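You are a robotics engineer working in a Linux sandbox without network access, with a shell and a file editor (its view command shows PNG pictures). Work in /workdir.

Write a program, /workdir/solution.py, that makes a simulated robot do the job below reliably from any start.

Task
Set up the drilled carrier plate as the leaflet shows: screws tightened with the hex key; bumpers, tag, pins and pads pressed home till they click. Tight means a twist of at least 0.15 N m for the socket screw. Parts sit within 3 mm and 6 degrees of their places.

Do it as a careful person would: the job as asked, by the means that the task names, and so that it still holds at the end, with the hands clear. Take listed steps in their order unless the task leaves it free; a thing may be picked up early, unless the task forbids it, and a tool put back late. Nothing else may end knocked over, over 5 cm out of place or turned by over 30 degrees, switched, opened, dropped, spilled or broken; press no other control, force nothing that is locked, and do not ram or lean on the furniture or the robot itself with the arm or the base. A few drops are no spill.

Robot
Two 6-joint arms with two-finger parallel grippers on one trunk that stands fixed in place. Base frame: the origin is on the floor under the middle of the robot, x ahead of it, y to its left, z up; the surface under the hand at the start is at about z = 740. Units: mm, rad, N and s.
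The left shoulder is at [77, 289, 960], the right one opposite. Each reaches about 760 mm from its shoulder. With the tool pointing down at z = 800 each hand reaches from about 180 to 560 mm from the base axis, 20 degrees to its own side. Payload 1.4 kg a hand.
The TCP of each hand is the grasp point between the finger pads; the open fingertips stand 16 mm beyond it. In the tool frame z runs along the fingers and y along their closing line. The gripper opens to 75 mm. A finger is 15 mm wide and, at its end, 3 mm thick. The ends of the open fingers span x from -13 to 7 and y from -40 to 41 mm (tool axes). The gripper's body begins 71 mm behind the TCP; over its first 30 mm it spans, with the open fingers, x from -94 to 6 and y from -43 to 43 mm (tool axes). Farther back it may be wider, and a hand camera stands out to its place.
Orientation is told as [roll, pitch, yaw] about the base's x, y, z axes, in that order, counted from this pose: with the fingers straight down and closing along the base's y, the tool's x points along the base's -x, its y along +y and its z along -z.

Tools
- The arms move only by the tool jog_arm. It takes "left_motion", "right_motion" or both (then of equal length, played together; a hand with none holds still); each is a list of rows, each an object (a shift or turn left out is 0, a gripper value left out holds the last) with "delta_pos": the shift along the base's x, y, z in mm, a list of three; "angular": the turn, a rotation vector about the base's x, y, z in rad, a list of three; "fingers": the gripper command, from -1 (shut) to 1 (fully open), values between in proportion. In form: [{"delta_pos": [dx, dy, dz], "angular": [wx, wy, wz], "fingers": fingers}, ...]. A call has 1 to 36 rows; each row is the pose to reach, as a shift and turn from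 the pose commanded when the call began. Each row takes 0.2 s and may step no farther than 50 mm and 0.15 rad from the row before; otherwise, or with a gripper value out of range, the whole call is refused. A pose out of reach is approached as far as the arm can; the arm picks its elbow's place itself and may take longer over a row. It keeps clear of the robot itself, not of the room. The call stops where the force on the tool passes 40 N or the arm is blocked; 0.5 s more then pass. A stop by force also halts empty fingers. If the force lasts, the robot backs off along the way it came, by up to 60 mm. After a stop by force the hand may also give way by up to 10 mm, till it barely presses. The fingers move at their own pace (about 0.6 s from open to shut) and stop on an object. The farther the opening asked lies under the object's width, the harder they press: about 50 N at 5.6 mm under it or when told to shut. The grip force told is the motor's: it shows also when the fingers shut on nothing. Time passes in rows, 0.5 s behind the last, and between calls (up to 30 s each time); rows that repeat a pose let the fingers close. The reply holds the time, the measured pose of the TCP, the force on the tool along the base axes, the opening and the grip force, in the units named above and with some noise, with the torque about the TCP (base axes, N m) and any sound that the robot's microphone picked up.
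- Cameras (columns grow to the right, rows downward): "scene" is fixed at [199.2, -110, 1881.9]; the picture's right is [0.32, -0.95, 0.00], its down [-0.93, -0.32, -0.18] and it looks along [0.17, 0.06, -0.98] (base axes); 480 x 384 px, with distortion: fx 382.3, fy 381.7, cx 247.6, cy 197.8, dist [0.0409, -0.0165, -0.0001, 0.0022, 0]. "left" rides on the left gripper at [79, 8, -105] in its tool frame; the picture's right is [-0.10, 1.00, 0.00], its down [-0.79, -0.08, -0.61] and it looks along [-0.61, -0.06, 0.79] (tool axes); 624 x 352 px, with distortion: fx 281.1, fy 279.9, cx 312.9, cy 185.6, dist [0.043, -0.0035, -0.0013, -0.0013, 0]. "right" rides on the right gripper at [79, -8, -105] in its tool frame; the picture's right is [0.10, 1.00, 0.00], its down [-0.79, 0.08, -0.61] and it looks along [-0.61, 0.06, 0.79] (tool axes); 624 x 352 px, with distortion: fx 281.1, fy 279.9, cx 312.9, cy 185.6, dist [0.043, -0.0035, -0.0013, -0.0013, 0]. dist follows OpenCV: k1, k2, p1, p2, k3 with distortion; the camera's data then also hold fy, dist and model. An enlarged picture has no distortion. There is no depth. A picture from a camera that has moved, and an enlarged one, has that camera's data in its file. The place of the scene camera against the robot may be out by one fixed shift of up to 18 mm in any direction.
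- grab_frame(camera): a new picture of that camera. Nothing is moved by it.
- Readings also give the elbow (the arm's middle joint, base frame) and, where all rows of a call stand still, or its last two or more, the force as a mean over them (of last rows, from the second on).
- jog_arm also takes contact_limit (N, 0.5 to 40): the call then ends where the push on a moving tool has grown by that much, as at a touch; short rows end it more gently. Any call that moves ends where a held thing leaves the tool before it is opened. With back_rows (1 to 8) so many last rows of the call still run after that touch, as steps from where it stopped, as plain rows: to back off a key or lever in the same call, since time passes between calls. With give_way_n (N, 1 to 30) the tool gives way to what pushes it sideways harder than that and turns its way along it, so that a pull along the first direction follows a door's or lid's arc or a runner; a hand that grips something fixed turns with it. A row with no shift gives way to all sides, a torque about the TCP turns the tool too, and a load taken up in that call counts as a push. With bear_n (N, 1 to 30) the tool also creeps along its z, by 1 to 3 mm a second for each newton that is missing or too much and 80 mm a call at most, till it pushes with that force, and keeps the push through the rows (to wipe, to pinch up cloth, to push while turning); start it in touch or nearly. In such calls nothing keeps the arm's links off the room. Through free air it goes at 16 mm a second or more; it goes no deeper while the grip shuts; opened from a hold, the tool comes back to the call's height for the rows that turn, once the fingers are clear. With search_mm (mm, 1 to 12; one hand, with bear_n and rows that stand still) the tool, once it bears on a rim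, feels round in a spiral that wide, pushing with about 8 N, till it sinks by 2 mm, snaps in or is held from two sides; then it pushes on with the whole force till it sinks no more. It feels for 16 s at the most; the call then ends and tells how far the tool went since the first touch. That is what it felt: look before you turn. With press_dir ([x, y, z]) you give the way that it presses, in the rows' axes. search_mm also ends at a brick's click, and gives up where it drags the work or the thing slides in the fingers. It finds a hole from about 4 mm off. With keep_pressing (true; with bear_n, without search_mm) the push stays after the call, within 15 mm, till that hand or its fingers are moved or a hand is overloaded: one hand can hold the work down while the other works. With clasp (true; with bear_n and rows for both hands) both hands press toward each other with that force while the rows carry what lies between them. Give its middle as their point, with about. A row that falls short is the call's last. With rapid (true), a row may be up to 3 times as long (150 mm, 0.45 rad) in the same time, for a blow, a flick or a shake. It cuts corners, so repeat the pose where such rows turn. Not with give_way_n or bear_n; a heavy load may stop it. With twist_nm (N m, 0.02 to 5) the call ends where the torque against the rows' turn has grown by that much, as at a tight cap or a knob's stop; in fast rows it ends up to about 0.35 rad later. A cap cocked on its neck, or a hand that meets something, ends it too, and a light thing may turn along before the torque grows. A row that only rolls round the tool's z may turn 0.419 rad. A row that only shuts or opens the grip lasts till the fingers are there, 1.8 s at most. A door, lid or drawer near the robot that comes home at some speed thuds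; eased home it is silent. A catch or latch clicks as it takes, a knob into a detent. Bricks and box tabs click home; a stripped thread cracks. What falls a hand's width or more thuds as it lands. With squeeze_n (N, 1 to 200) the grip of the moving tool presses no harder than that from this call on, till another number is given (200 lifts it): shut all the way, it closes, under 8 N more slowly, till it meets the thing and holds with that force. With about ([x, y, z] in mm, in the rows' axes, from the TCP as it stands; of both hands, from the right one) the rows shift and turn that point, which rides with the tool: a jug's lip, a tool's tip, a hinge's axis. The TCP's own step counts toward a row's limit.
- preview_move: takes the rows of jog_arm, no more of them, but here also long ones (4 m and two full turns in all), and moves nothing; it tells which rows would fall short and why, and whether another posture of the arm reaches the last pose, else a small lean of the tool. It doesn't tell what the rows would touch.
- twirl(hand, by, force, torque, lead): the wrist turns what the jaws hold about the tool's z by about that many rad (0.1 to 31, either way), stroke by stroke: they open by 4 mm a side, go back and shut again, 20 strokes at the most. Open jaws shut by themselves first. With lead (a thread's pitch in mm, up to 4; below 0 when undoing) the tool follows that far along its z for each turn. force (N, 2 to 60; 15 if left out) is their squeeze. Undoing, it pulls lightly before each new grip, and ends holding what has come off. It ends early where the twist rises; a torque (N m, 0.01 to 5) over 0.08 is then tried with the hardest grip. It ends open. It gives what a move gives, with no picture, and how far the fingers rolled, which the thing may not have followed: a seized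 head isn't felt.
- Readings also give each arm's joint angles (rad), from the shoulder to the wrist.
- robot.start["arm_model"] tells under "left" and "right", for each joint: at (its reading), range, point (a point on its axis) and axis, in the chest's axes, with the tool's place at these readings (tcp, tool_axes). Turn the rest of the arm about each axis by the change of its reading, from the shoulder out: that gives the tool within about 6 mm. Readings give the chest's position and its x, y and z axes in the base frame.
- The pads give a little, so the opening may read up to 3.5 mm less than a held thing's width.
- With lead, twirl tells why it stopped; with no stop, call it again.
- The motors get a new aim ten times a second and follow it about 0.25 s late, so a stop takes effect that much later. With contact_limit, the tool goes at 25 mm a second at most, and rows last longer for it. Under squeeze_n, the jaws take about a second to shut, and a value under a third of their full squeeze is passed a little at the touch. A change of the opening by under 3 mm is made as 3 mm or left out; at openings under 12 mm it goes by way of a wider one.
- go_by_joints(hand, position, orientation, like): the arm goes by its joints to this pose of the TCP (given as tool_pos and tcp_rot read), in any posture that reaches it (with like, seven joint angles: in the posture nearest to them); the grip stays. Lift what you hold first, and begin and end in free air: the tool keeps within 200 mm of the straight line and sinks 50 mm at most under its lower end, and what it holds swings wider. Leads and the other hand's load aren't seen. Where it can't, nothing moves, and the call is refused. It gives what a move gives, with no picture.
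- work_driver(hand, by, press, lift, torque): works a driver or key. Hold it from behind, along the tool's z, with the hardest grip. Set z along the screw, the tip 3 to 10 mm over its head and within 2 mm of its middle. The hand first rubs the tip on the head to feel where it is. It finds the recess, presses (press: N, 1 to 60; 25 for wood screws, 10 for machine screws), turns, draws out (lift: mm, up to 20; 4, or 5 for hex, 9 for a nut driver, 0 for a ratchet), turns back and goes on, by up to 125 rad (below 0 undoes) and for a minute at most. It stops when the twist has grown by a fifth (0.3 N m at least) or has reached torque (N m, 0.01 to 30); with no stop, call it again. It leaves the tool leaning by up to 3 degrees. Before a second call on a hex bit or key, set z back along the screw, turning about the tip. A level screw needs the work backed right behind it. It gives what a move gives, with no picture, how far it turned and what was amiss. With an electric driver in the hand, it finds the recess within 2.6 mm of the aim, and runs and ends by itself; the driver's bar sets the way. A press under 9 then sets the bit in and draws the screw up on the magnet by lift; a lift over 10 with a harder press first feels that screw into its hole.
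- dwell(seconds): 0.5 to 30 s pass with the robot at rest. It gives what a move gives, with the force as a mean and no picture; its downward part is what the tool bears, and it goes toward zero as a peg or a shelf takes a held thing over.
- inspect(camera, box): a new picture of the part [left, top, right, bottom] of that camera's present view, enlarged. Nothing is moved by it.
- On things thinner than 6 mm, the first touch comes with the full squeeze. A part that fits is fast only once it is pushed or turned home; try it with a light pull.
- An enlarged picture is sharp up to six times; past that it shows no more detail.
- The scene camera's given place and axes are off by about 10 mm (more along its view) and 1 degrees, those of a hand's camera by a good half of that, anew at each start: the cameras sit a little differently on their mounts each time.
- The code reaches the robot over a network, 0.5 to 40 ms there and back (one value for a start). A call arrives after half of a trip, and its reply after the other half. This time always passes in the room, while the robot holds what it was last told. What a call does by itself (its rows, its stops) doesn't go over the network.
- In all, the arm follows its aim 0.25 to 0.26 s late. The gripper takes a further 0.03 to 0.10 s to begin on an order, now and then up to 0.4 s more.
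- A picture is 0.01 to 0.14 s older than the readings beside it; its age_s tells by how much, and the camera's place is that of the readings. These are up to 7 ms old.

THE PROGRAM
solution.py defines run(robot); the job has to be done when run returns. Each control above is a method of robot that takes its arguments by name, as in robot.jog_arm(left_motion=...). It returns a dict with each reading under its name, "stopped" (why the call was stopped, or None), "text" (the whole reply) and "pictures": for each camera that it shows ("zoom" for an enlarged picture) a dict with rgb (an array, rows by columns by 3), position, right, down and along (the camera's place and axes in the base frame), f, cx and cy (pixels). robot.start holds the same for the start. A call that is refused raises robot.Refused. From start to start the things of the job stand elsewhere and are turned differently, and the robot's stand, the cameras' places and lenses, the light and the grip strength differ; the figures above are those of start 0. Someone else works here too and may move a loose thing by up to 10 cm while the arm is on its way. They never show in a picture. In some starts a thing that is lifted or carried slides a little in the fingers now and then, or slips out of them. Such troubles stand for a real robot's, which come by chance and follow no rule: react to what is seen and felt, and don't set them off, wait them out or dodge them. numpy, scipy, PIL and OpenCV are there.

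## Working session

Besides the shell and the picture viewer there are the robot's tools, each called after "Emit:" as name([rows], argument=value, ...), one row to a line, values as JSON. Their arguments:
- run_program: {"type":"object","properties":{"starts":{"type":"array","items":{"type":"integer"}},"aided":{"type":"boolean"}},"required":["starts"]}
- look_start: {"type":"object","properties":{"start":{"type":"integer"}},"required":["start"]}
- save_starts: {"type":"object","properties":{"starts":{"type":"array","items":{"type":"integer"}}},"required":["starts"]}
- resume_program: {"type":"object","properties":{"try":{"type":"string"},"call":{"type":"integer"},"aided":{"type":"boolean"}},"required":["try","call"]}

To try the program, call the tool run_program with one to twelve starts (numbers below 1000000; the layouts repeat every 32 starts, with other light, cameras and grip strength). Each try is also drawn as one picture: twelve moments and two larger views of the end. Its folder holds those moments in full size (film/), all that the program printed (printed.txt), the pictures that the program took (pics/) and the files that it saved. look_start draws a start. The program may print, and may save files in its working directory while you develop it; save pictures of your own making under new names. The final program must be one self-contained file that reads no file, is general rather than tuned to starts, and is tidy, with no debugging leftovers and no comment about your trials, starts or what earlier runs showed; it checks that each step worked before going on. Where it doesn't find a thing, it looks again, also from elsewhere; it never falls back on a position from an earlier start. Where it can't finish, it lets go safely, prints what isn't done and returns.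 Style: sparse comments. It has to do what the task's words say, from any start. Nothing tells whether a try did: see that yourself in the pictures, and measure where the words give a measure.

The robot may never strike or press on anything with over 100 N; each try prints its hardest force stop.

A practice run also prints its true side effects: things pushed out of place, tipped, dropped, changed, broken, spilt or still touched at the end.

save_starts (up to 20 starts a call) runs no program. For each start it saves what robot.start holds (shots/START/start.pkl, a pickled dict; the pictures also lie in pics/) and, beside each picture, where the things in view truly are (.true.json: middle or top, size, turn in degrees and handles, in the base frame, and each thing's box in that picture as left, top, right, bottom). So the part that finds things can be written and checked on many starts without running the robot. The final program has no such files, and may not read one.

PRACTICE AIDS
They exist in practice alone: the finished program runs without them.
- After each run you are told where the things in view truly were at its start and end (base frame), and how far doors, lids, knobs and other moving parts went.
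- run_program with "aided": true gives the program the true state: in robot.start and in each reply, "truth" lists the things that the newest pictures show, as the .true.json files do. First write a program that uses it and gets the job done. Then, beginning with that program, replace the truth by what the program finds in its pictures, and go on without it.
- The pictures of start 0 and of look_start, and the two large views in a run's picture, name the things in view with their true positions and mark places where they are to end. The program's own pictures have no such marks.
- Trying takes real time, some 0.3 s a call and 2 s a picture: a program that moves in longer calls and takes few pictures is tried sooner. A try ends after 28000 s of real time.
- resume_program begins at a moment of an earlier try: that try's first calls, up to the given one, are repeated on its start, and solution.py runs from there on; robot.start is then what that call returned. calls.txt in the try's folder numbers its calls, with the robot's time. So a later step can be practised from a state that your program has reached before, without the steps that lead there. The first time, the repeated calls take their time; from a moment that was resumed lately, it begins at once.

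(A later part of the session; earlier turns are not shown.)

Emit:
run_program(starts=[65,67,92,75,80,94,68,73,78,85,74,90])

```text
start 65: the program ran to its end; ended at 3559 s after 2131 calls; force stops 0; side effects: none; picture: runs/027_start65/film.png
truly, at the start (base frame, mm): tall rest post middle [346.0, 155.0, 776.0], turned 49.0 degrees; tall rest post middle [630.0, 102.0, 776.0], turned 17.0 degrees; short rest post middle [634.0, 42.0, 766.0], turned -161.0 degrees; short rest post middle [329.0, -52.0, 766.0], turned -28.0 degrees; end guide middle [589.0, -251.0, 749.0], turned 69.0 degrees; end guide middle [715.0, -405.0, 749.0], turned -98.0 degrees; rest pad middle [638.0, -349.0, 747.0], turned 13.0 degrees; rest pad middle [358.0, -150.0, 747.0], turned -36.0 degrees; rest pad middle [479.0, -446.0, 755.0], turned 80.0 degrees; rest pad middle [318.0, -374.0, 747.0], turned -8.0 degrees; thin locating pin middle [484.0, 213.0, 792.0], turned -91.0 degrees; thick locating pin middle [427.0, 357.0, 752.0], turned 14.0 degrees; round data tag middle [467.0, 418.0, 751.0], turned -27.0 degrees; corner bumper middle [688.0, -343.0, 749.0], turned -42.0 degrees; corner bumper middle [331.0, -316.0, 749.0], turned 161.0 degrees; corner bumper middle [460.0, -571.0, 749.0], turned 93.0 degrees
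truly, at the end (base frame, mm): tall rest post middle [547.0, 30.0, 790.0], turned -9.0 degrees; tall rest post middle [547.0, -130.0, 790.0], turned -25.0 degrees; short rest post middle [192.0, -57.0, 56.0], turned -119.0 degrees; end guide middle [499.0, -174.0, 777.0], turned -90.0 degrees; end guide middle [499.0, 74.0, 777.0], turned 90.0 degrees; rest pad middle [638.0, -349.0, 747.0], turned 13.0 degrees; rest pad middle [547.0, 30.0, 826.0], turned -36.0 degrees; rest pad middle [451.0, 30.0, 806.0], turned 108.0 degrees; rest pad middle [547.0, -130.0, 826.0], turned 7.0 degrees; thin locating pin middle [503.0, -10.0, 799.0], turned -78.0 degrees; thick locating pin middle [504.0, -90.0, 799.0], turned 136.0 degrees; round data tag middle [448.0, -24.0, 769.0], turned -90.0 degrees; corner bumper middle [570.0, 84.0, 777.0], turned -30.0 degrees; corner bumper middle [430.0, -184.0, 777.0], turned 165.0 degrees; corner bumper middle [570.0, -184.0, 777.0], turned 120.0 degrees; corner bumper middle [430.0, 84.0, 777.0], turned 7.0 degrees
survey t 218 []
the hex key does not go in at the key block
the hex key is not where it was
stopped in row 5 (left hand): the held thing left the tool; the commanded pose is now the measured one
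the hex key is not where it was
no hex key can be brought to its place
Not done: the hex key is not back in its block.
the tag does not go in at tag
the tag does not go in at tag
no gold post can be brought to its place
no gold post can be brought to its place
no gold post can be brought to its place
no gold post can be brought to its place
no gold post can be brought to its place
the black post is not where it was
Not done: gold post at E, pad at E.
t 3559 calls 2131 cpu 377

start 67: the program ran to its end; ended at 3118 s after 1876 calls; force stops 0; side effects: none; picture: runs/027_start67/film.png
truly, at the start (base frame, mm): tall rest post middle [481.0, 454.0, 776.0], turned 47.0 degrees; tall rest post middle [671.0, 17.0, 776.0], turned 165.0 degrees; short rest post middle [388.0, 455.0, 766.0], turned 85.0 degrees; short rest post middle [658.0, 90.0, 766.0], turned -135.0 degrees; end guide middle [336.0, -86.0, 749.0], turned -8.0 degrees; end guide middle [643.0, -232.0, 749.0], turned 11.0 degrees; rest pad middle [364.0, -12.0, 747.0], turned -139.0 degrees; rest pad middle [397.0, -480.0, 747.0], turned -130.0 degrees; rest pad middle [657.0, -322.0, 747.0], turned -167.0 degrees; rest pad middle [540.0, -322.0, 747.0], turned -164.0 degrees; thin locating pin middle [455.0, 280.0, 792.0], turned -90.0 degrees; thick locating pin middle [365.0, 143.0, 752.0], turned 133.0 degrees; round data tag middle [452.0, 391.0, 751.0], turned -149.0 degrees; corner bumper middle [313.0, -247.0, 749.0], turned -26.0 degrees; corner bumper middle [660.0, -32.0, 749.0], turned 86.0 degrees; corner bumper middle [707.0, -328.0, 749.0], turned 81.0 degrees
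truly, at the end (base frame, mm): tall rest post middle [548.0, 80.0, 790.0], turned 63.0 degrees; tall rest post middle [548.0, -80.0, 790.0], turned 168.0 degrees; short rest post middle [452.0, -36.0, 781.0], turned 81.0 degrees; short rest post middle [452.0, 80.0, 781.0], turned -128.0 degrees; end guide middle [500.0, 125.0, 777.0], turned 90.0 degrees; end guide middle [500.0, -124.0, 777.0], turned -90.0 degrees; rest pad middle [452.0, 80.0, 806.0], turned -76.0 degrees; rest pad middle [452.0, -36.0, 806.0], turned -133.0 degrees; rest pad middle [548.0, 80.0, 826.0], turned -135.0 degrees; rest pad middle [548.0, -80.0, 826.0], turned -164.0 degrees; thin locating pin middle [504.0, 41.0, 799.0], turned -88.0 degrees; thick locating pin middle [504.0, -40.0, 799.0], turned 120.0 degrees; round data tag middle [448.0, 27.0, 770.0], turned -147.0 degrees; corner bumper middle [570.0, -134.0, 777.0], turned 20.0 degrees; corner bumper middle [570.0, 134.0, 777.0], turned 74.0 degrees; corner bumper middle [430.0, 135.0, 777.0], turned 82.0 degrees
survey t 163 []
the key does not get the left screw tight
the key does not get the left screw tight
the key does not get the left screw tight
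the left screw is not seen
the left screw is not seen
the hex key is not where it was
no hex key can be brought to its place
no hex key can be brought to its place
no hex key can be brought to its place
no hex key can be brought to its place
Not done: the hex key is not back in its block.
Not done: screw at left, screw at right.
t 3118 calls 1876 cpu 191

start 92: the program ran to its end; ended at 2181 s after 1388 calls; force stops 0; side effects: none; picture: runs/027_start92/film.png
truly, at the start (base frame, mm): tall rest post middle [311.0, 401.0, 776.0], turned -90.0 degrees; tall rest post middle [331.0, 172.0, 776.0], turned 16.0 degrees; short rest post middle [576.0, 116.0, 766.0], turned -21.0 degrees; short rest post middle [565.0, 356.0, 766.0], turned -177.0 degrees; end guide middle [595.0, -155.0, 749.0], turned -174.0 degrees; end guide middle [506.0, -407.0, 749.0], turned 111.0 degrees; rest pad middle [407.0, -388.0, 755.0], turned 95.0 degrees; rest pad middle [604.0, -96.0, 747.0], turned 54.0 degrees; rest pad middle [275.0, -402.0, 747.0], turned 22.0 degrees; rest pad middle [567.0, -286.0, 747.0], turned -88.0 degrees; thin locating pin middle [405.0, 280.0, 792.0], turned -90.0 degrees; thick locating pin middle [580.0, -9.0, 752.0], turned -69.0 degrees; round data tag middle [286.0, 25.0, 751.0], turned -62.0 degrees; corner bumper middle [295.0, -77.0, 749.0], turned -73.0 degrees; corner bumper middle [315.0, -148.0, 749.0], turned -54.0 degrees; corner bumper middle [516.0, -226.0, 749.0], turned 109.0 degrees
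truly, at the end (base frame, mm): tall rest post middle [497.0, 80.0, 790.0], turned -30.0 degrees; tall rest post middle [497.0, -80.0, 790.0], turned -58.0 degrees; short rest post middle [401.0, 80.0, 781.0], turned -21.0 degrees; short rest post middle [401.0, -36.0, 781.0], turned 116.0 degrees; end guide middle [449.0, 124.0, 777.0], turned 89.0 degrees; end guide middle [450.0, -124.0, 777.0], turned -90.0 degrees; rest pad middle [401.0, -36.0, 806.0], turned 174.0 degrees; rest pad middle [497.0, 80.0, 826.0], turned 54.0 degrees; rest pad middle [401.0, 80.0, 806.0], turned -10.0 degrees; rest pad middle [497.0, -80.0, 826.0], turned -87.0 degrees; thin locating pin middle [453.0, 40.0, 799.0], turned -61.0 degrees; thick locating pin middle [453.0, -40.0, 799.0], turned 134.0 degrees; round data tag middle [397.0, 26.0, 770.0], turned 117.0 degrees; corner bumper middle [379.0, 134.0, 777.0], turned -74.0 degrees; corner bumper middle [379.0, -134.0, 777.0], turned -52.0 degrees; corner bumper middle [519.0, -134.0, 777.0], turned 47.0 degrees
survey t 180 []
the screw is not where it was
the screw does not go in at left
the tag is not where it was
the tag is not where it was
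The plate is set up.
t 2182 calls 1388 cpu 218

start 75: the program ran to its end; ended at 1798 s after 1149 calls; force stops 0; side effects: none; picture: runs/027_start75/film.png
truly, at the start (base frame, mm): tall rest post middle [446.0, 449.0, 776.0], turned 164.0 degrees; tall rest post middle [518.0, 495.0, 776.0], turned 58.0 degrees; short rest post middle [404.0, 247.0, 766.0], turned -79.0 degrees; short rest post middle [620.0, 373.0, 766.0], turned 140.0 degrees; end guide middle [705.0, -218.0, 749.0], turned -113.0 degrees; end guide middle [710.0, -362.0, 749.0], turned 52.0 degrees; rest pad middle [710.0, -114.0, 747.0], turned -49.0 degrees; rest pad middle [520.0, -350.0, 755.0], turned -133.0 degrees; rest pad middle [505.0, -241.0, 755.0], turned 124.0 degrees; rest pad middle [389.0, -263.0, 747.0], turned -50.0 degrees; thin locating pin middle [523.0, 324.0, 792.0], turned -90.0 degrees; thick locating pin middle [410.0, 158.0, 752.0], turned -149.0 degrees; round data tag middle [378.0, 112.0, 751.0], turned -60.0 degrees; corner bumper middle [692.0, 10.0, 749.0], turned -47.0 degrees; corner bumper middle [561.0, -450.0, 749.0], turned -36.0 degrees; corner bumper middle [478.0, -295.0, 757.0], turned 123.0 degrees
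truly, at the end (base frame, mm): tall rest post middle [596.0, 129.0, 790.0], turned 104.0 degrees; tall rest post middle [595.0, -31.0, 790.0], turned 41.0 degrees; short rest post middle [500.0, 129.0, 781.0], turned -110.0 degrees; end guide middle [547.0, -75.0, 777.0], turned -90.0 degrees; end guide middle [549.0, 173.0, 777.0], turned 89.0 degrees; rest pad middle [596.0, 129.0, 826.0], turned -49.0 degrees; rest pad middle [595.0, -31.0, 826.0], turned -120.0 degrees; rest pad middle [500.0, 13.0, 806.0], turned 123.0 degrees; rest pad middle [500.0, 129.0, 806.0], turned -22.0 degrees; thin locating pin middle [552.0, 89.0, 799.0], turned -90.0 degrees; thick locating pin middle [552.0, 9.0, 799.0], turned -14.0 degrees; round data tag middle [496.0, 75.0, 770.0], turned 59.0 degrees; corner bumper middle [683.0, 32.0, 754.0], turned 27.0 degrees; corner bumper middle [479.0, 183.0, 777.0], turned 3.0 degrees; corner bumper middle [477.0, -85.0, 777.0], turned 93.0 degrees; corner bumper middle [617.0, -85.0, 777.0], turned 120.0 degrees
survey t 183 []
a straight move leaves the reach of the arm
no bumper can be brought to its place
no bumper can be brought to its place
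no bumper can be brought to its place
no bumper can be brought to its place
the pad is not where it was
Not done: bumper at corner 1.
t 1798 calls 1149 cpu 160

start 80: the program ran to its end; ended at 2431 s after 1571 calls; force stops 0; side effects: none; picture: runs/027_start80/film.png
truly, at the start (base frame, mm): tall rest post middle [442.0, 264.0, 770.0], turned 174.0 degrees; tall rest post middle [621.0, 235.0, 776.0], turned -137.0 degrees; short rest post middle [340.0, 324.0, 766.0], turned 81.0 degrees; short rest post middle [585.0, 504.0, 766.0], turned -152.0 degrees; end guide middle [683.0, 1.0, 749.0], turned -1.0 degrees; end guide middle [682.0, -138.0, 749.0], turned -14.0 degrees; rest pad middle [747.0, -318.0, 747.0], turned -109.0 degrees; rest pad middle [338.0, -42.0, 747.0], turned 9.0 degrees; rest pad middle [754.0, -137.0, 747.0], turned 33.0 degrees; rest pad middle [544.0, -320.0, 747.0], turned -63.0 degrees; thin locating pin middle [457.0, 372.0, 792.0], turned -91.0 degrees; thick locating pin middle [373.0, 529.0, 752.0], turned 33.0 degrees; round data tag middle [322.0, 140.0, 751.0], turned 65.0 degrees; corner bumper middle [572.0, -252.0, 749.0], turned -31.0 degrees; corner bumper middle [377.0, 59.0, 749.0], turned -172.0 degrees; corner bumper middle [339.0, -328.0, 749.0], turned 14.0 degrees
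truly, at the end (base frame, mm): tall rest post middle [547.0, 180.0, 790.0], turned -1.0 degrees; tall rest post middle [548.0, 20.0, 790.0], turned 140.0 degrees; short rest post middle [451.0, 63.0, 781.0], turned 81.0 degrees; short rest post middle [451.0, 179.0, 781.0], turned -152.0 degrees; end guide middle [500.0, -25.0, 777.0], turned -90.0 degrees; end guide middle [499.0, 224.0, 777.0], turned 90.0 degrees; rest pad middle [547.0, 180.0, 826.0], turned 153.0 degrees; rest pad middle [451.0, 179.0, 806.0], turned 10.0 degrees; rest pad middle [548.0, 20.0, 826.0], turned -47.0 degrees; rest pad middle [451.0, 63.0, 806.0], turned -63.0 degrees; thin locating pin middle [503.0, 140.0, 799.0], turned -89.0 degrees; thick locating pin middle [504.0, 60.0, 799.0], turned 150.0 degrees; round data tag middle [447.0, 125.0, 770.0], turned 65.0 degrees; corner bumper middle [429.0, 233.0, 777.0], turned 13.0 degrees; corner bumper middle [569.0, 234.0, 777.0], turned -171.0 degrees; corner bumper middle [430.0, -35.0, 777.0], turned 15.0 degrees
survey t 200 []
the screw has turned in the fingers
the hex key is not where it was
the key does not get the right screw tight
the bumper is not where it was
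the black post is not where it was
the black post does not go in at A
The plate is set up.
t 2431 calls 1571 cpu 207

start 94: the program ran to its end; ended at 2228 s after 1473 calls; force stops 0; side effects: none; picture: runs/027_start94/film.png
truly, at the start (base frame, mm): tall rest post middle [367.0, 462.0, 750.0], turned 0.0 degrees; tall rest post middle [606.0, 92.0, 776.0], turned 176.0 degrees; short rest post middle [304.0, 439.0, 766.0], turned -118.0 degrees; short rest post middle [322.0, -1.0, 766.0], turned 7.0 degrees; end guide middle [534.0, -204.0, 749.0], turned 105.0 degrees; end guide middle [522.0, -272.0, 749.0], turned -99.0 degrees; rest pad middle [660.0, -209.0, 747.0], turned -122.0 degrees; rest pad middle [609.0, 26.0, 747.0], turned -43.0 degrees; rest pad middle [302.0, -98.0, 747.0], turned -39.0 degrees; rest pad middle [366.0, -282.0, 755.0], turned 59.0 degrees; thin locating pin middle [420.0, 337.0, 792.0], turned -93.0 degrees; thick locating pin middle [316.0, 307.0, 752.0], turned -105.0 degrees; round data tag middle [321.0, 207.0, 751.0], turned 21.0 degrees; corner bumper middle [673.0, -286.0, 749.0], turned 166.0 degrees; corner bumper middle [358.0, -179.0, 757.0], turned -38.0 degrees; corner bumper middle [608.0, -243.0, 749.0], turned -94.0 degrees
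truly, at the end (base frame, mm): tall rest post middle [497.0, -30.0, 790.0], turned 20.0 degrees; tall rest post middle [498.0, 130.0, 790.0], turned 130.0 degrees; end guide middle [449.0, 174.0, 777.0], turned 90.0 degrees; end guide middle [449.0, -74.0, 777.0], turned -90.0 degrees; rest pad middle [497.0, -30.0, 826.0], turned -53.0 degrees; rest pad middle [498.0, 130.0, 826.0], turned 16.0 degrees; rest pad middle [402.0, 130.0, 806.0], turned -43.0 degrees; rest pad middle [402.0, 14.0, 806.0], turned 3.0 degrees; thin locating pin middle [454.0, 90.0, 799.0], turned -99.0 degrees; thick locating pin middle [454.0, 10.0, 799.0], turned 142.0 degrees; round data tag middle [398.0, 76.0, 770.0], turned 55.0 degrees; corner bumper middle [520.0, 184.0, 777.0], turned 90.0 degrees; corner bumper middle [380.0, -84.0, 777.0], turned -44.0 degrees; corner bumper middle [380.0, 184.0, 777.0], turned -81.0 degrees; corner bumper middle [520.0, -84.0, 777.0], turned -96.0 degrees; socket screw middle [450.0, -79.0, 777.0], turned 65.0 degrees
survey t 170 []
the key does not get the left screw tight
the pad is not where it was
The plate is set up.
t 2228 calls 1473 cpu 139

start 68: the program ran to its end; ended at 1706 s after 1110 calls; force stops 0; side effects: none; picture: runs/027_start68/film.png
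truly, at the start (base frame, mm): tall rest post middle [297.0, 173.0, 776.0], turned -7.0 degrees; tall rest post middle [460.0, 402.0, 776.0], turned 180.0 degrees; short rest post middle [297.0, 282.0, 766.0], turned -129.0 degrees; short rest post middle [319.0, 55.0, 766.0], turned -164.0 degrees; end guide middle [309.0, -135.0, 749.0], turned -119.0 degrees; end guide middle [619.0, -240.0, 749.0], turned 75.0 degrees; rest pad middle [489.0, -427.0, 747.0], turned 40.0 degrees; rest pad middle [624.0, -84.0, 747.0], turned 85.0 degrees; rest pad middle [418.0, -282.0, 755.0], turned 35.0 degrees; rest pad middle [530.0, -334.0, 747.0], turned -179.0 degrees; thin locating pin middle [429.0, 256.0, 792.0], turned -89.0 degrees; thick locating pin middle [363.0, 406.0, 752.0], turned 166.0 degrees; round data tag middle [432.0, 202.0, 762.0], turned 85.0 degrees; corner bumper middle [526.0, -283.0, 749.0], turned -54.0 degrees; corner bumper middle [453.0, -510.0, 749.0], turned 77.0 degrees; corner bumper middle [551.0, -200.0, 749.0], turned -130.0 degrees
truly, at the end (base frame, mm): tall rest post middle [498.0, 80.0, 790.0], turned 69.0 degrees; tall rest post middle [498.0, -80.0, 790.0], turned 167.0 degrees; short rest post middle [402.0, -36.0, 781.0], turned -99.0 degrees; short rest post middle [402.0, 80.0, 781.0], turned 167.0 degrees; end guide middle [450.0, -124.0, 777.0], turned -90.0 degrees; end guide middle [450.0, 124.0, 777.0], turned 90.0 degrees; rest pad middle [402.0, 80.0, 806.0], turned 41.0 degrees; rest pad middle [498.0, 80.0, 826.0], turned 55.0 degrees; rest pad middle [402.0, -36.0, 806.0], turned 126.0 degrees; rest pad middle [498.0, -80.0, 826.0], turned -168.0 degrees; thin locating pin middle [454.0, 40.0, 799.0],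 turned -45.0 degrees; thick locating pin middle [454.0, -40.0, 799.0], turned -2.0 degrees; round data tag middle [398.0, 26.0, 769.0], turned 133.0 degrees; corner bumper middle [520.0, -134.0, 777.0], turned -52.0 degrees; corner bumper middle [380.0, -134.0, 777.0], turned 76.0 degrees; corner bumper middle [380.0, 134.0, 777.0], turned -130.0 degrees
survey t 196 []
The plate is set up.
t 1706 calls 1110 cpu 152

start 73: the program ran to its end; ended at 3601 s after 1959 calls; force stops 0; side effects: none; picture: runs/027_start73/film.png
truly, at the start (base frame, mm): short rest post middle [232.0, 147.0, 766.0], turned -101.0 degrees; end guide middle [495.0, -137.0, 749.0], turned -94.0 degrees; end guide middle [484.0, -436.0, 749.0], turned -25.0 degrees; rest pad middle [244.0, 69.0, 747.0], turned -35.0 degrees; rest pad middle [216.0, -14.0, 747.0], turned -96.0 degrees; rest pad middle [461.0, -201.0, 747.0], turned 78.0 degrees; rest pad middle [232.0, -238.0, 747.0], turned 80.0 degrees; thin locating pin middle [355.0, 330.0, 792.0], turned -90.0 degrees; thick locating pin middle [210.0, 301.0, 752.0], turned 135.0 degrees; round data tag middle [300.0, 239.0, 750.0], turned 133.0 degrees; corner bumper middle [227.0, -172.0, 749.0], turned 82.0 degrees; corner bumper middle [323.0, -435.0, 749.0], turned 138.0 degrees; corner bumper middle [215.0, -370.0, 749.0], turned -80.0 degrees; corner bumper middle [535.0, -354.0, 749.0], turned -87.0 degrees; socket screw middle [476.0, 507.0, 745.0], turned 138.0 degrees; socket screw middle [400.0, 470.0, 745.0], turned -160.0 degrees
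truly, at the end (base frame, mm): short rest post middle [349.0, 503.0, 766.0], turned -94.0 degrees; rest pad middle [216.0, -14.0, 747.0], turned -96.0 degrees; rest pad middle [461.0, -201.0, 747.0], turned 78.0 degrees; rest pad middle [232.0, -238.0, 747.0], turned 80.0 degrees; corner bumper middle [549.0, -349.0, 749.0], turned -83.0 degrees; blue parts block middle [355.0, 330.0, 750.0], turned -90.0 degrees; white kitting board middle [341.0, -263.0, 745.0], turned -90.0 degrees; black key block middle [486.0, 302.0, 760.0], turned -85.0 degrees
survey t 196 ['MISS thin pin [355.0, 330.0, 792.0] 87']
the hex key is not where it was
the hex key does not go in at the key block
the hex key is not where it was
no hex key can be brought to its place
no hex key can be brought to its place
Not done: the hex key is not back in its block.
the arm fell short
corner 3 is not seen
the arm fell short
the arm fell short
corner 3 is not seen
the bumper is not where it was
the bumper is not where it was
the bumper is not where it was
the bumper is not where it was
the bumper is not where it was
the other hand missed the thick pin
the other hand missed the thick pin
the other hand missed the thick pin
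the other hand missed the thick pin
the other hand missed the thick pin
the gold post is not where it was
the other hand missed the gold post
the other hand missed the gold post
the other hand missed the gold post
the other hand missed the gold post
the other hand missed the gold post
the other hand missed the gold post
the other hand missed the gold post
the other hand missed the gold post
the other hand missed the gold post
stopped in row 16 (right hand): the arm was blocked (arm near the robot's body); the commanded pose is now the measured one
the arm fell short
the arm fell short
the arm fell short
ABORT
t 3601 calls 1959 cpu 321

start 78: the program ran to its end; ended at 1898 s after 1279 calls; force stops 0; side effects: none; picture: runs/027_start78/film.png
truly, at the start (base frame, mm): tall rest post middle [512.0, 443.0, 776.0], turned 59.0 degrees; tall rest post middle [349.0, 415.0, 776.0], turned -16.0 degrees; short rest post middle [325.0, 188.0, 766.0], turned 29.0 degrees; short rest post middle [335.0, 312.0, 766.0], turned -32.0 degrees; end guide middle [329.0, -178.0, 749.0], turned -176.0 degrees; end guide middle [404.0, -471.0, 749.0], turned 4.0 degrees; rest pad middle [358.0, 57.0, 747.0], turned -110.0 degrees; rest pad middle [722.0, -343.0, 747.0], turned -127.0 degrees; rest pad middle [388.0, -180.0, 755.0], turned 49.0 degrees; rest pad middle [596.0, -232.0, 747.0], turned 10.0 degrees; thin locating pin middle [455.0, 330.0, 792.0], turned -90.0 degrees; thick locating pin middle [569.0, 342.0, 752.0], turned 83.0 degrees; round data tag middle [628.0, 212.0, 751.0], turned 96.0 degrees; corner bumper middle [671.0, 78.0, 749.0], turned 41.0 degrees; corner bumper middle [329.0, -87.0, 749.0], turned 158.0 degrees; corner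 bumper middle [687.0, -79.0, 749.0], turned -100.0 degrees
truly, at the end (base frame, mm): tall rest post middle [547.0, -30.0, 790.0], turned 25.0 degrees; tall rest post middle [547.0, 130.0, 790.0], turned -101.0 degrees; short rest post middle [451.0, 130.0, 781.0], turned 0.0 degrees; short rest post middle [451.0, 14.0, 781.0], turned -33.0 degrees; end guide middle [500.0, -74.0, 777.0], turned -90.0 degrees; end guide middle [499.0, 174.0, 777.0], turned 90.0 degrees; rest pad middle [451.0, 130.0, 806.0], turned -35.0 degrees; rest pad middle [547.0, 130.0, 826.0], turned 160.0 degrees; rest pad middle [451.0, 14.0, 806.0], turned 48.0 degrees; rest pad middle [547.0, -30.0, 826.0], turned 11.0 degrees; thin locating pin middle [503.0, 90.0, 799.0], turned -30.0 degrees; thick locating pin middle [504.0, 10.0, 799.0], turned 133.0 degrees; round data tag middle [447.0, 76.0, 770.0], turned 97.0 degrees; corner bumper middle [569.0, 184.0, 777.0], turned 57.0 degrees; corner bumper middle [429.0, 184.0, 777.0], turned 164.0 degrees; corner bumper middle [570.0, -84.0, 777.0], turned -113.0 degrees
survey t 187 []
the end guide is not where it was
the screw is not where it was
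the thick pin does not go in at thick
The plate is set up.
t 1898 calls 1279 cpu 163

start 85: the program ran to its end; ended at 1613 s after 1031 calls; force stops 0; side effects: none; picture: runs/027_start85/film.png
truly, at the start (base frame, mm): tall rest post middle [504.0, 434.0, 776.0], turned -117.0 degrees; tall rest post middle [566.0, 284.0, 776.0], turned 175.0 degrees; short rest post middle [378.0, 220.0, 766.0], turned 96.0 degrees; short rest post middle [649.0, 121.0, 766.0], turned 69.0 degrees; end guide middle [639.0, -303.0, 749.0], turned -106.0 degrees; end guide middle [545.0, -309.0, 749.0], turned 90.0 degrees; rest pad middle [583.0, -194.0, 747.0], turned -101.0 degrees; rest pad middle [365.0, -467.0, 747.0], turned 9.0 degrees; rest pad middle [316.0, -142.0, 747.0], turned -51.0 degrees; rest pad middle [389.0, -164.0, 755.0], turned -138.0 degrees; thin locating pin middle [455.0, 330.0, 792.0], turned -90.0 degrees; thick locating pin middle [656.0, 24.0, 752.0], turned -60.0 degrees; round data tag middle [311.0, 207.0, 751.0], turned -66.0 degrees; corner bumper middle [571.0, -428.0, 749.0], turned -101.0 degrees; corner bumper middle [546.0, -374.0, 749.0], turned -76.0 degrees; corner bumper middle [657.0, -93.0, 749.0], turned -172.0 degrees
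truly, at the end (base frame, mm): tall rest post middle [548.0, 130.0, 790.0], turned -103.0 degrees; tall rest post middle [547.0, -30.0, 790.0], turned 144.0 degrees; short rest post middle [452.0, 14.0, 781.0], turned 95.0 degrees; end guide middle [500.0, 174.0, 777.0], turned 90.0 degrees; end guide middle [500.0, -74.0, 777.0], turned -90.0 degrees; rest pad middle [548.0, 130.0, 826.0], turned -132.0 degrees; rest pad middle [547.0, -30.0, 826.0], turned 8.0 degrees; rest pad middle [451.0, 130.0, 806.0], turned -51.0 degrees; rest pad middle [452.0, 14.0, 806.0], turned -138.0 degrees; thin locating pin middle [504.0, 90.0, 799.0], turned -91.0 degrees; thick locating pin middle [504.0, 10.0, 799.0], turned 123.0 degrees; round data tag middle [448.0, 76.0, 769.0], turned -37.0 degrees; corner bumper middle [570.0, -84.0, 777.0], turned -102.0 degrees; corner bumper middle [430.0, -84.0, 777.0], turned -152.0 degrees; corner bumper middle [430.0, 184.0, 777.0], turned -158.0 degrees; corner bumper middle [570.0, 184.0, 777.0], turned 28.0 degrees
survey t 199 []
The plate is set up.
t 1613 calls 1031 cpu 140

start 74: the program ran to its end; ended at 1641 s after 1098 calls; force stops 1, the hardest at 40 N; side effects: none; picture: runs/027_start74/film.png
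truly, at the start (base frame, mm): tall rest post middle [274.0, 504.0, 776.0], turned 168.0 degrees; tall rest post middle [558.0, 153.0, 776.0], turned 11.0 degrees; short rest post middle [422.0, 491.0, 750.0], turned -5.0 degrees; end guide middle [525.0, -153.0, 749.0], turned 168.0 degrees; end guide middle [546.0, -306.0, 749.0], turned 139.0 degrees; rest pad middle [525.0, 48.0, 747.0], turned -92.0 degrees; rest pad middle [452.0, -95.0, 747.0], turned -24.0 degrees; rest pad middle [453.0, -153.0, 747.0], turned -127.0 degrees; rest pad middle [236.0, -279.0, 747.0], turned -130.0 degrees; thin locating pin middle [377.0, 375.0, 792.0], turned -94.0 degrees; thick locating pin middle [254.0, 230.0, 752.0], turned -47.0 degrees; round data tag middle [400.0, 524.0, 751.0], turned -79.0 degrees; corner bumper middle [253.0, -224.0, 749.0], turned 31.0 degrees; corner bumper middle [339.0, -176.0, 757.0], turned 149.0 degrees; corner bumper middle [304.0, -416.0, 749.0], turned 156.0 degrees; corner bumper middle [532.0, -16.0, 749.0], turned 90.0 degrees
truly, at the end (base frame, mm): tall rest post middle [448.0, 180.0, 790.0], turned 167.0 degrees; tall rest post middle [447.0, 20.0, 790.0], turned -5.0 degrees; end guide middle [399.0, 224.0, 777.0], turned 90.0 degrees; end guide middle [399.0, -24.0, 777.0], turned -90.0 degrees; rest pad middle [448.0, 180.0, 826.0], turned -106.0 degrees; rest pad middle [352.0, 180.0, 806.0], turned -12.0 degrees; rest pad middle [352.0, 64.0, 806.0], turned -53.0 degrees; rest pad middle [447.0, 20.0, 826.0], turned 170.0 degrees; thin locating pin middle [404.0, 140.0, 799.0], turned -100.0 degrees; thick locating pin middle [404.0, 60.0, 799.0], turned 0.0 degrees; round data tag middle [348.0, 126.0, 770.0],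 turned -80.0 degrees; corner bumper middle [470.0, -34.0, 777.0], turned -41.0 degrees; corner bumper middle [330.0, -34.0, 777.0], turned 149.0 degrees; corner bumper middle [330.0, 234.0, 777.0], turned -168.0 degrees; corner bumper middle [470.0, 234.0, 777.0], turned 90.0 degrees; socket screw middle [400.0, 229.0, 777.0], turned 123.0 degrees
survey t 163 []
the screw is not where it was
the hex key is not where it was
the hex key is not where it was
the hex key is not where it was
stopped in row 1 (right hand): the force on the tool passed its limit at 40 N (the readings are from after the stop); the commanded pose is now the measured one
The plate is set up.
t 1641 calls 1098 cpu 128

start 90: the program ran to its end; ended at 2817 s after 1941 calls; force stops 0; side effects: none; picture: runs/027_start90/film.png
truly, at the start (base frame, mm): tall rest post middle [349.0, 427.0, 776.0], turned 6.0 degrees; tall rest post middle [320.0, 353.0, 776.0], turned -38.0 degrees; short rest post middle [363.0, 85.0, 766.0], turned -94.0 degrees; short rest post middle [337.0, 193.0, 766.0], turned -139.0 degrees; end guide middle [524.0, -435.0, 749.0], turned 93.0 degrees; end guide middle [769.0, -238.0, 749.0], turned -107.0 degrees; rest pad middle [558.0, -319.0, 747.0], turned -109.0 degrees; rest pad middle [358.0, 11.0, 747.0], turned -78.0 degrees; rest pad middle [325.0, -400.0, 747.0], turned -132.0 degrees; rest pad middle [569.0, -201.0, 747.0], turned 131.0 degrees; thin locating pin middle [474.0, 325.0, 792.0], turned -93.0 degrees; thick locating pin middle [632.0, 253.0, 752.0], turned -144.0 degrees; round data tag middle [403.0, 473.0, 751.0], turned 43.0 degrees; corner bumper middle [617.0, -136.0, 749.0], turned 155.0 degrees; corner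 bumper middle [663.0, 66.0, 749.0], turned 61.0 degrees; corner bumper middle [484.0, -171.0, 757.0], turned -19.0 degrees
truly, at the end (base frame, mm): tall rest post middle [548.0, -30.0, 790.0], turned 2.0 degrees; tall rest post middle [547.0, 130.0, 790.0], turned -8.0 degrees; end guide middle [500.0, -74.0, 777.0], turned -90.0 degrees; end guide middle [500.0, 174.0, 777.0], turned 90.0 degrees; rest pad middle [548.0, -30.0, 826.0], turned -107.0 degrees; rest pad middle [452.0, 130.0, 806.0], turned -137.0 degrees; rest pad middle [452.0, 14.0, 806.0], turned 168.0 degrees; rest pad middle [547.0, 130.0, 826.0], turned 131.0 degrees; thin locating pin middle [504.0, 90.0, 799.0], turned -52.0 degrees; round data tag middle [448.0, 76.0, 770.0], turned 44.0 degrees; corner bumper middle [430.0, 184.0, 777.0], turned -154.0 degrees; corner bumper middle [570.0, 184.0, 777.0], turned 76.0 degrees; corner bumper middle [430.0, -84.0, 777.0], turned -16.0 degrees; corner bumper middle [570.0, -84.0, 777.0], turned 144.0 degrees; socket screw middle [500.0, 179.0, 777.0], turned -146.0 degrees; blue parts block middle [474.0, 325.0, 750.0], turned -93.0 degrees
survey t 173 []
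the key does not get the left screw tight
the left screw is not seen
the left screw is not seen
the key does not get the left screw tight
the key does not get the left screw tight
the hex key is not where it was
no hex key can be brought to its place
no hex key can be brought to its place
no hex key can be brought to its place
no hex key can be brought to its place
Not done: the hex key is not back in its block.
the thick pin does not go in at thick
the thick pin is not where it was
the thick pin is not where it was
no thick pin can be brought to its place
no thick pin can be brought to its place
Not done: screw at left, screw at right, thick pin at thick.
t 2817 calls 1941 cpu 201
```

```bash
cd /workdir/dev
cat log.sh; for s in 65 67 73 90 80 94 74; do echo "== $s"; grep -n "^key \|^tighten\|^trouble\|^gaps\|^run down" ../runs/027_start$s/log.txt | head -22 | cut -c1-130; done
```

```text
#!/bin/bash
# usage: log.sh RUN_start [width]
grep -v "jog_arm.*} $\| inspect \|grab_frame" /workdir/runs/$1*/log.txt | sed 's/np.float64//g; s/  */ /g; s/\[ /[/g' | cut -c1-${2:-170}
== 65
391:run down left [  5.    69.9  194.81]
526:gaps [6.5  5.76 5.27 4.53 3.82 3.23 2.59 1.87 1.32 0.68 0.25]
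527:run down right [  5.   109.9  194.81]
663:gaps [6.5  5.85 5.27 4.55 3.86 3.32 2.57 1.89 1.37 0.63 0.25]
664:key left 45.0
684:tighten [229.48  75.  ]
744:tighten [155. 110.]
1209:trouble the hex key does not go in at the key block
1225:trouble the hex key is not where it was
1428:trouble stopped in row 5 (left hand): the held thing left the tool; the commanded pose is now the measured one
1490:trouble the hex key is not where it was
1625:trouble no hex key can be brought to its place
1889:trouble the tag does not go in at tag
2184:trouble the tag does not go in at tag
3162:trouble no gold post can be brought to its place
3205:trouble no gold post can be brought to its place
3251:trouble no gold post can be brought to its place
3298:trouble no gold post can be brought to its place
3342:trouble no gold post can be brought to its place
3636:trouble the black post is not where it was
== 67
374:run down left [  5.    74.9  194.81]
521:gaps [6.5  5.88 5.22 4.46 3.79 3.1  2.46 1.8  1.19 0.53 0.2 ]
522:run down right [  5.   119.9  194.81]
664:gaps [6.5  5.97 5.25 4.66 4.04 3.28 2.69 1.97 1.45 0.72 0.24]
665:key left 44.99
691:tighten [  51.98 -105.  ]
1217:trouble the key does not get the left screw tight
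1220:tighten [  51.98 -110.  ]
1718:trouble the key does not get the left screw tight
1721:tighten [  51.98 -110.  ]
2219:trouble the key does not get the left screw tight
2222:tighten [  54.48 -105.  ]
2238:trouble the left screw is not seen
2247:tighten [  54.48 -105.  ]
2264:trouble the left screw is not seen
2286:trouble the hex key is not where it was
2384:trouble no hex key can be brought to its place
2429:trouble no hex key can be brought to its place
2474:trouble no hex key can be brought to its place
2519:trouble no hex key can be brought to its place
== 73
384:run down left [  5.    74.9  194.81]
519:gaps [6.5  5.94 5.27 4.65 3.9  3.25 2.64 1.89 1.25 0.53 0.27]
520:run down right [  5.   129.9  194.81]
657:gaps [6.5  5.96 5.39 4.65 4.   3.33 2.59 1.96 1.31 0.7  0.22]
658:key left 17.96
680:tighten [234.48  55.  ]
911:tighten [195.  60.]
1104:trouble the hex key is not where it was
1393:trouble the hex key does not go in at the key block
1409:trouble the hex key is not where it was
1506:trouble no hex key can be brought to its place
1551:trouble no hex key can be brought to its place
1814:trouble the arm fell short
1831:trouble corner 3 is not seen
1843:trouble the arm fell short
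1897:trouble the arm fell short
1932:trouble corner 3 is not seen
1956:trouble the bumper is not where it was
2017:trouble the bumper is not where it was
2101:trouble the bumper is not where it was
2189:trouble the bumper is not where it was
2253:trouble the bumper is not where it was
== 90
393:run down left [  5.    79.9  194.81]
535:gaps [ 6.5   5.89  5.16  4.55  3.8   3.09  2.5   1.73  1.08  0.4  -0.29]
536:run down right [  5.   124.9  194.81]
679:gaps [6.5  5.94 5.2  4.61 3.95 3.39 2.66 1.98 1.43 0.85 0.12]
680:key left 39.0
703:tighten [239.48  75.  ]
1104:trouble the key does not get the left screw tight
1107:tighten [239.48  75.  ]
1121:trouble the left screw is not seen
1130:tighten [239.48  75.  ]
1146:trouble the left screw is not seen
1155:tighten [239.48  75.  ]
1542:trouble the key does not get the left screw tight
1545:tighten [239.48  75.  ]
1930:trouble the key does not get the left screw tight
1945:trouble the hex key is not where it was
1958:trouble no hex key can be brought to its place
1961:trouble no hex key can be brought to its place
1963:trouble no hex key can be brought to its place
1965:trouble no hex key can be brought to its place
2932:trouble the thick pin does not go in at thick
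2949:trouble the thick pin is not where it was
== 80
407:trouble the screw has turned in the fingers
502:run down left [  5.    89.9  194.81]
638:gaps [6.5  5.89 5.19 4.46 3.79 3.1  2.47 1.81 1.06 0.43 0.24]
639:run down right [ 15. 115. 170.]
830:gaps [6.5  6.02 5.4  4.81 4.19 3.55 2.82 2.18 1.65 1.05 0.5  0.56 0.43 0.44 0.42]
831:key left 39.01
868:trouble the hex key is not where it was
879:key left 38.99
902:tighten [246.98  85.  ]
954:tighten [210.  90.]
1450:trouble the key does not get the right screw tight
1453:tighten [210.  90.]
1726:trouble the bumper is not where it was
2266:trouble the black post is not where it was
2614:trouble the black post does not go in at A
== 94
389:run down left [  5.    79.9  194.81]
527:gaps [6.5  5.93 5.25 4.57 3.94 3.26 2.61 1.91 1.24 0.51 0.18]
528:run down right [  5.   127.4  194.81]
666:gaps [6.5  5.91 5.24 4.58 3.93 3.33 2.68 2.01 1.37 0.68 0.27]
667:key left 32.98
689:tighten [  56.98 -115.  ]
1092:trouble the key does not get the left screw tight
1095:tighten [  56.98 -110.  ]
1356:tighten [  15. -100.]
2617:trouble the pad is not where it was
== 74
254:trouble the screw is not where it was
444:run down left [  5.    89.9  194.81]
581:gaps [6.5  5.87 5.27 4.57 3.91 3.27 2.63 1.89 1.2  0.6  0.19]
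582:run down left [  5.    57.4  194.81]
721:gaps [6.5  5.92 5.09 4.51 3.86 3.23 2.58 1.96 1.28 0.66 0.23]
722:key left 9.94
753:trouble the hex key is not where it was
764:key left 9.99
792:trouble the hex key is not where it was
803:key left 10.0
837:trouble the hex key is not where it was
848:key left 10.0
890:tighten [246.98  60.  ]
942:tighten [214.48  30.  ]
2015:trouble stopped in row 1 (right hand): the force on the tool passed its limit at 40 N (the readings are from after the stop);
```

```bash
cd /workdir/dev; cat > lg.sh <<'E'
#!/bin/bash
# usage: lg.sh RUN_start from to [width]
sed -n "$2,$3p" /workdir/runs/$1*/log.txt | grep -v "jog_arm.*} $\| inspect \|grab_frame\| dwell " | sed 's/np.float64//g; s/  */ /g; s/\[ /[/g; s/ \]/]/g' | cut -c1-${4:-150}
E
bash lg.sh 027_start67 665 830
```

```text
key left 44.99
[v63 examine]
examine hex key 0.75 0.85 164 [-1.69 -0.24 -0.38]
[v64 examine]
examine hex key 0.4 0.48 197 [1.55 -0.25 0.19]
miss [-0.64 0.54 -0.64 -0.16 0.18 -0.02]
closed 71.9 72 54.0 [0.85 -0.51 0.75 0.13 -0.11 0.03]
slid 0.55 237 0.55 227
held hex key 0.55 237 [-0.56 -0.19 0.87 0.52 7.09 0.83]
[v65 held]
tighten [51.98 -105.]
slid 0.5 292 0.54 315
held hex key 0.5 292 [1.71 0.22 -2.79 0.11 -0.33 -0.11]
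[v66 held]
plate 0.8 4 [-0.05 -0.57 -0.63 -0.06 0.07 -0.06]
[v67 wide]
slid 0.51 290 0.54 314
held hex key 0.51 290 [0.37 0.07 -0.64 0.03 -0.09 -0.02]
[v68 held]
plate 0.58 58 [0.29 0.53 0.91 -0.02 -0.04 0.02]
[v69 wide]
hover [-1.45 0.16 6.84] [0. 0. 0.]
settled [1.71 0.48 7.97]
touch [-0.53 0.45 1.54]
turn 37.09 [-4.95 2. -4.63] [0. 0. 1.54] [-0.02 -0.01 -0.01] [-0.1 -1.4 3.5] 
turn 22.19 [-5.51 4.13 -4.8] [-3.96 1.6 -4.63] [0.08 0.05 0.02] [0.3 -0.1 4.6] 
turn 7.29 [-5.14 5.68 -5.17] [-4.41 3.3 -4.8] [0.04 0.02 0.03] [0.5 -0.9 3.5] 
turn -7.6 [-3.81 7.4 -4.99] [-4.11 4.55 -5.17] [0.09 0.03 0.] [-0.5 -0.4 3.3] 
turn -22.5 [-2.51 9.2 -4.87] [-3.05 5.92 -4.99] [0.03 0.01 0.02] [0.7 -0.8 4.2] 
turn -37.4 [-1.45 10.58 -4.94] [-2.01 7.36 -4.87] [-0.02 -0.04 -0.02] [-0.3 0.4 3.7] 
turn -52.29 [0.87 11.76 -4.8] [-1.16 8.47 -4.94] [0. -0.04 0.01] [-0.8 0.6 4.] 
turn -67.19 [3.7 13.04 -4.85] [0.7 9.41 -4.8] [-0.02 -0.03 0.03] [-1.3 -0.4 4.4] 
turn -82.09 [6.76 12.99 -4.88] [2.96 10.44 -4.85] [-0.01 -0.02 0.04] [-1.5 0.6 4.1] 
turn -96.98 [9.24 11.56 -4.85] [5.41 10.39 -4.88] [0.01 0.02 0.02] [-0.2 0.2 3.8] 
turn -105.0 [10.8 11.55 -4.19] [7.39 9.25 -4.85] [-0.02 0. -0.01] [-0.8 0.7 4.2] 
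turn -105.14 [10.57 10.96 -1.05] [8.64 9.24 -1.69] [-0.02 0.05 0.01] [0.9 0.6 0.7] 
turn -105.0 [11.55 7.31 4.01] [8.45 8.77 1.45] [0.02 -0.01 -0.02] [5.8 0.1 -0.5] 
turn -105.29 [11.05 4.59 11.97] [9.24 5.85 6.51] [-0.02 -0.01 0.03] [0.8 -0.1 -0.5] 
out [-0.58 0.77 9.32]
slid 0.52 290 0.55 317
held hex key 0.52 290 [0.53 -0.02 -0.61 0.03 -0.23 0.]
[v70 held]
plate 0.57 118 [-1.18 -0.45 -0.79 0.09 0.21 -0.11]
[v71 wide]
hover [1.02 0.61 7.31] [0. 0. 0.]
settled [-0.36 -0.43 7.3]
touch [1.51 0. 2.95]
turn 5.55 [-0.27 0.96 -3.46] [0. 0. 2.95] [0. -0.08 0.03] [0.6 -1.2 2.4] 
turn -9.35 [0.39 3.48 -3.99] [-0.22 0.77 -3.46] [0.05 0.05 0.] [0.6 -0.4 3.5] 
turn -24.25 [1.1 5.08 -3.77] [0.31 2.78 -3.99] [0.01 -0.07 0.04] [1. -0.4 2.5] 
turn -39.14 [2.76 6.51 -4.1] [0.88 4.07 -3.77] [0.03 -0.01 0.03] [0. 0.9 4.9] 
turn -54.04 [4.5 7.43 -4.13] [2.21 5.21 -4.1] [-0.02 -0.08 0.] [-1.2 0.4 3.6] 
turn -68.94 [6.8 7.45 -4.] [3.6 5.94 -4.13] [-0.02 -0.02 0.03] [-1.5 0. 2.9] 
turn -83.84 [9.4 7.32 -3.9] [5.44 5.96 -4.] [-0.04 -0.03 0.] [0. -0.3 2.7] 
turn -98.73 [11.42 6.56 -3.87] [7.52 5.86 -3.9] [-0.02 -0.03 0.03] [0.4 0.6 4.] 
turn -105.0 [11.91 5.78 -3.6] [9.13 5.25 -3.87] [-0.05 -0.01 0.01] [-1.7 -0.4 2.8] 
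turn -104.86 [11.73 5.49 -2.92] [9.53 4.62 -1.1] [-0.03 -0.02 -0.03] [-0.9 1. -0.6] 
turn -105.29 [11.18 4.22 4.72] [9.38 4.39 -0.42] [-0.04 -0.04 0.02] [-0.3 -0.1 -0.9] 
turn -105.0 [11.43 1.88 13.28] [8.95 3.38 7.22] [0. 0. -0.01] [-0.3 -0.2 -1.2] 
out [-0.42 0.71 9.23]
slid 0.56 291 0.56 311
held hex key 0.56 291 [0.37 -0. -0.25 0.03 -0.43 0.01]
[v72 held]
plate 0.57 115 [-0.28 0.27 1.02 0.06 0.05 -0.01]
[v73 wide]
hover [1.82 -1.28 6.22] [0. 0. 0.]
settled [-0.8 -2.61 7.73]
touch [0.13 -0.36 1.57]
turn 5.83 [0.5 1.61 -4.67] [0. 0. 1.57] [0.01 -0.14 0.06] [1.8 -1.4 0.8] 
turn -8.27 [0.73 3.67 -5.01] [0.4 1.29 -4.67] [-0.04 -0.11 0.03] [0.4 0.6 2.4] 
turn -23.17 [1.7 5.16 -4.85] [0.58 2.94 -5.01] [0. -0.12 0.02] [0.8 -1.1 2.6] 
turn -38.06 [3.11 6.2 -4.85] [1.36 4.13 -4.85] [0. -0.04 0.02] [-0.6 0. 3.2] 
turn -52.96 [4.65 6.48 -4.85] [2.49 4.96 -4.85] [0.02 -0.01 0.05] [-0.7 1. 3.4] 
turn -67.51 [7.28 7.07 -4.82] [3.72 5.19 -4.85] [-0.01 -0.09 0.07] [-1.2 -0.3 2.8] 
turn -81.17 [9.2 7.01 -5.07] [5.82 5.66 -4.82] [0.04 -0.03 0.] [-0.1 -0.5 2.9] 
turn -96.07 [11.64 6.25 -4.82] [7.36 5.61 -5.07] [0. 0.02 0.03] [-1. -0.3 3.2] 
turn -105.0 [12.07 5.68 -4.46] [9.31 5. -4.82] [-0.02 -0.04 -0.02] [-2. 0.7 3.2] 
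turn -105.29 [12.32 4.76 1.22] [9.66 4.55 -1.96] [-0.04 0. 0.01] [1.3 -1. 0.5] 
turn -105.14 [12.73 3.15 5.65] [9.86 3.81 3.72] [-0.01 0.01 -0.01] [-0.3 0. -0.7] 
out [-0.37 0.92 8.47]
```

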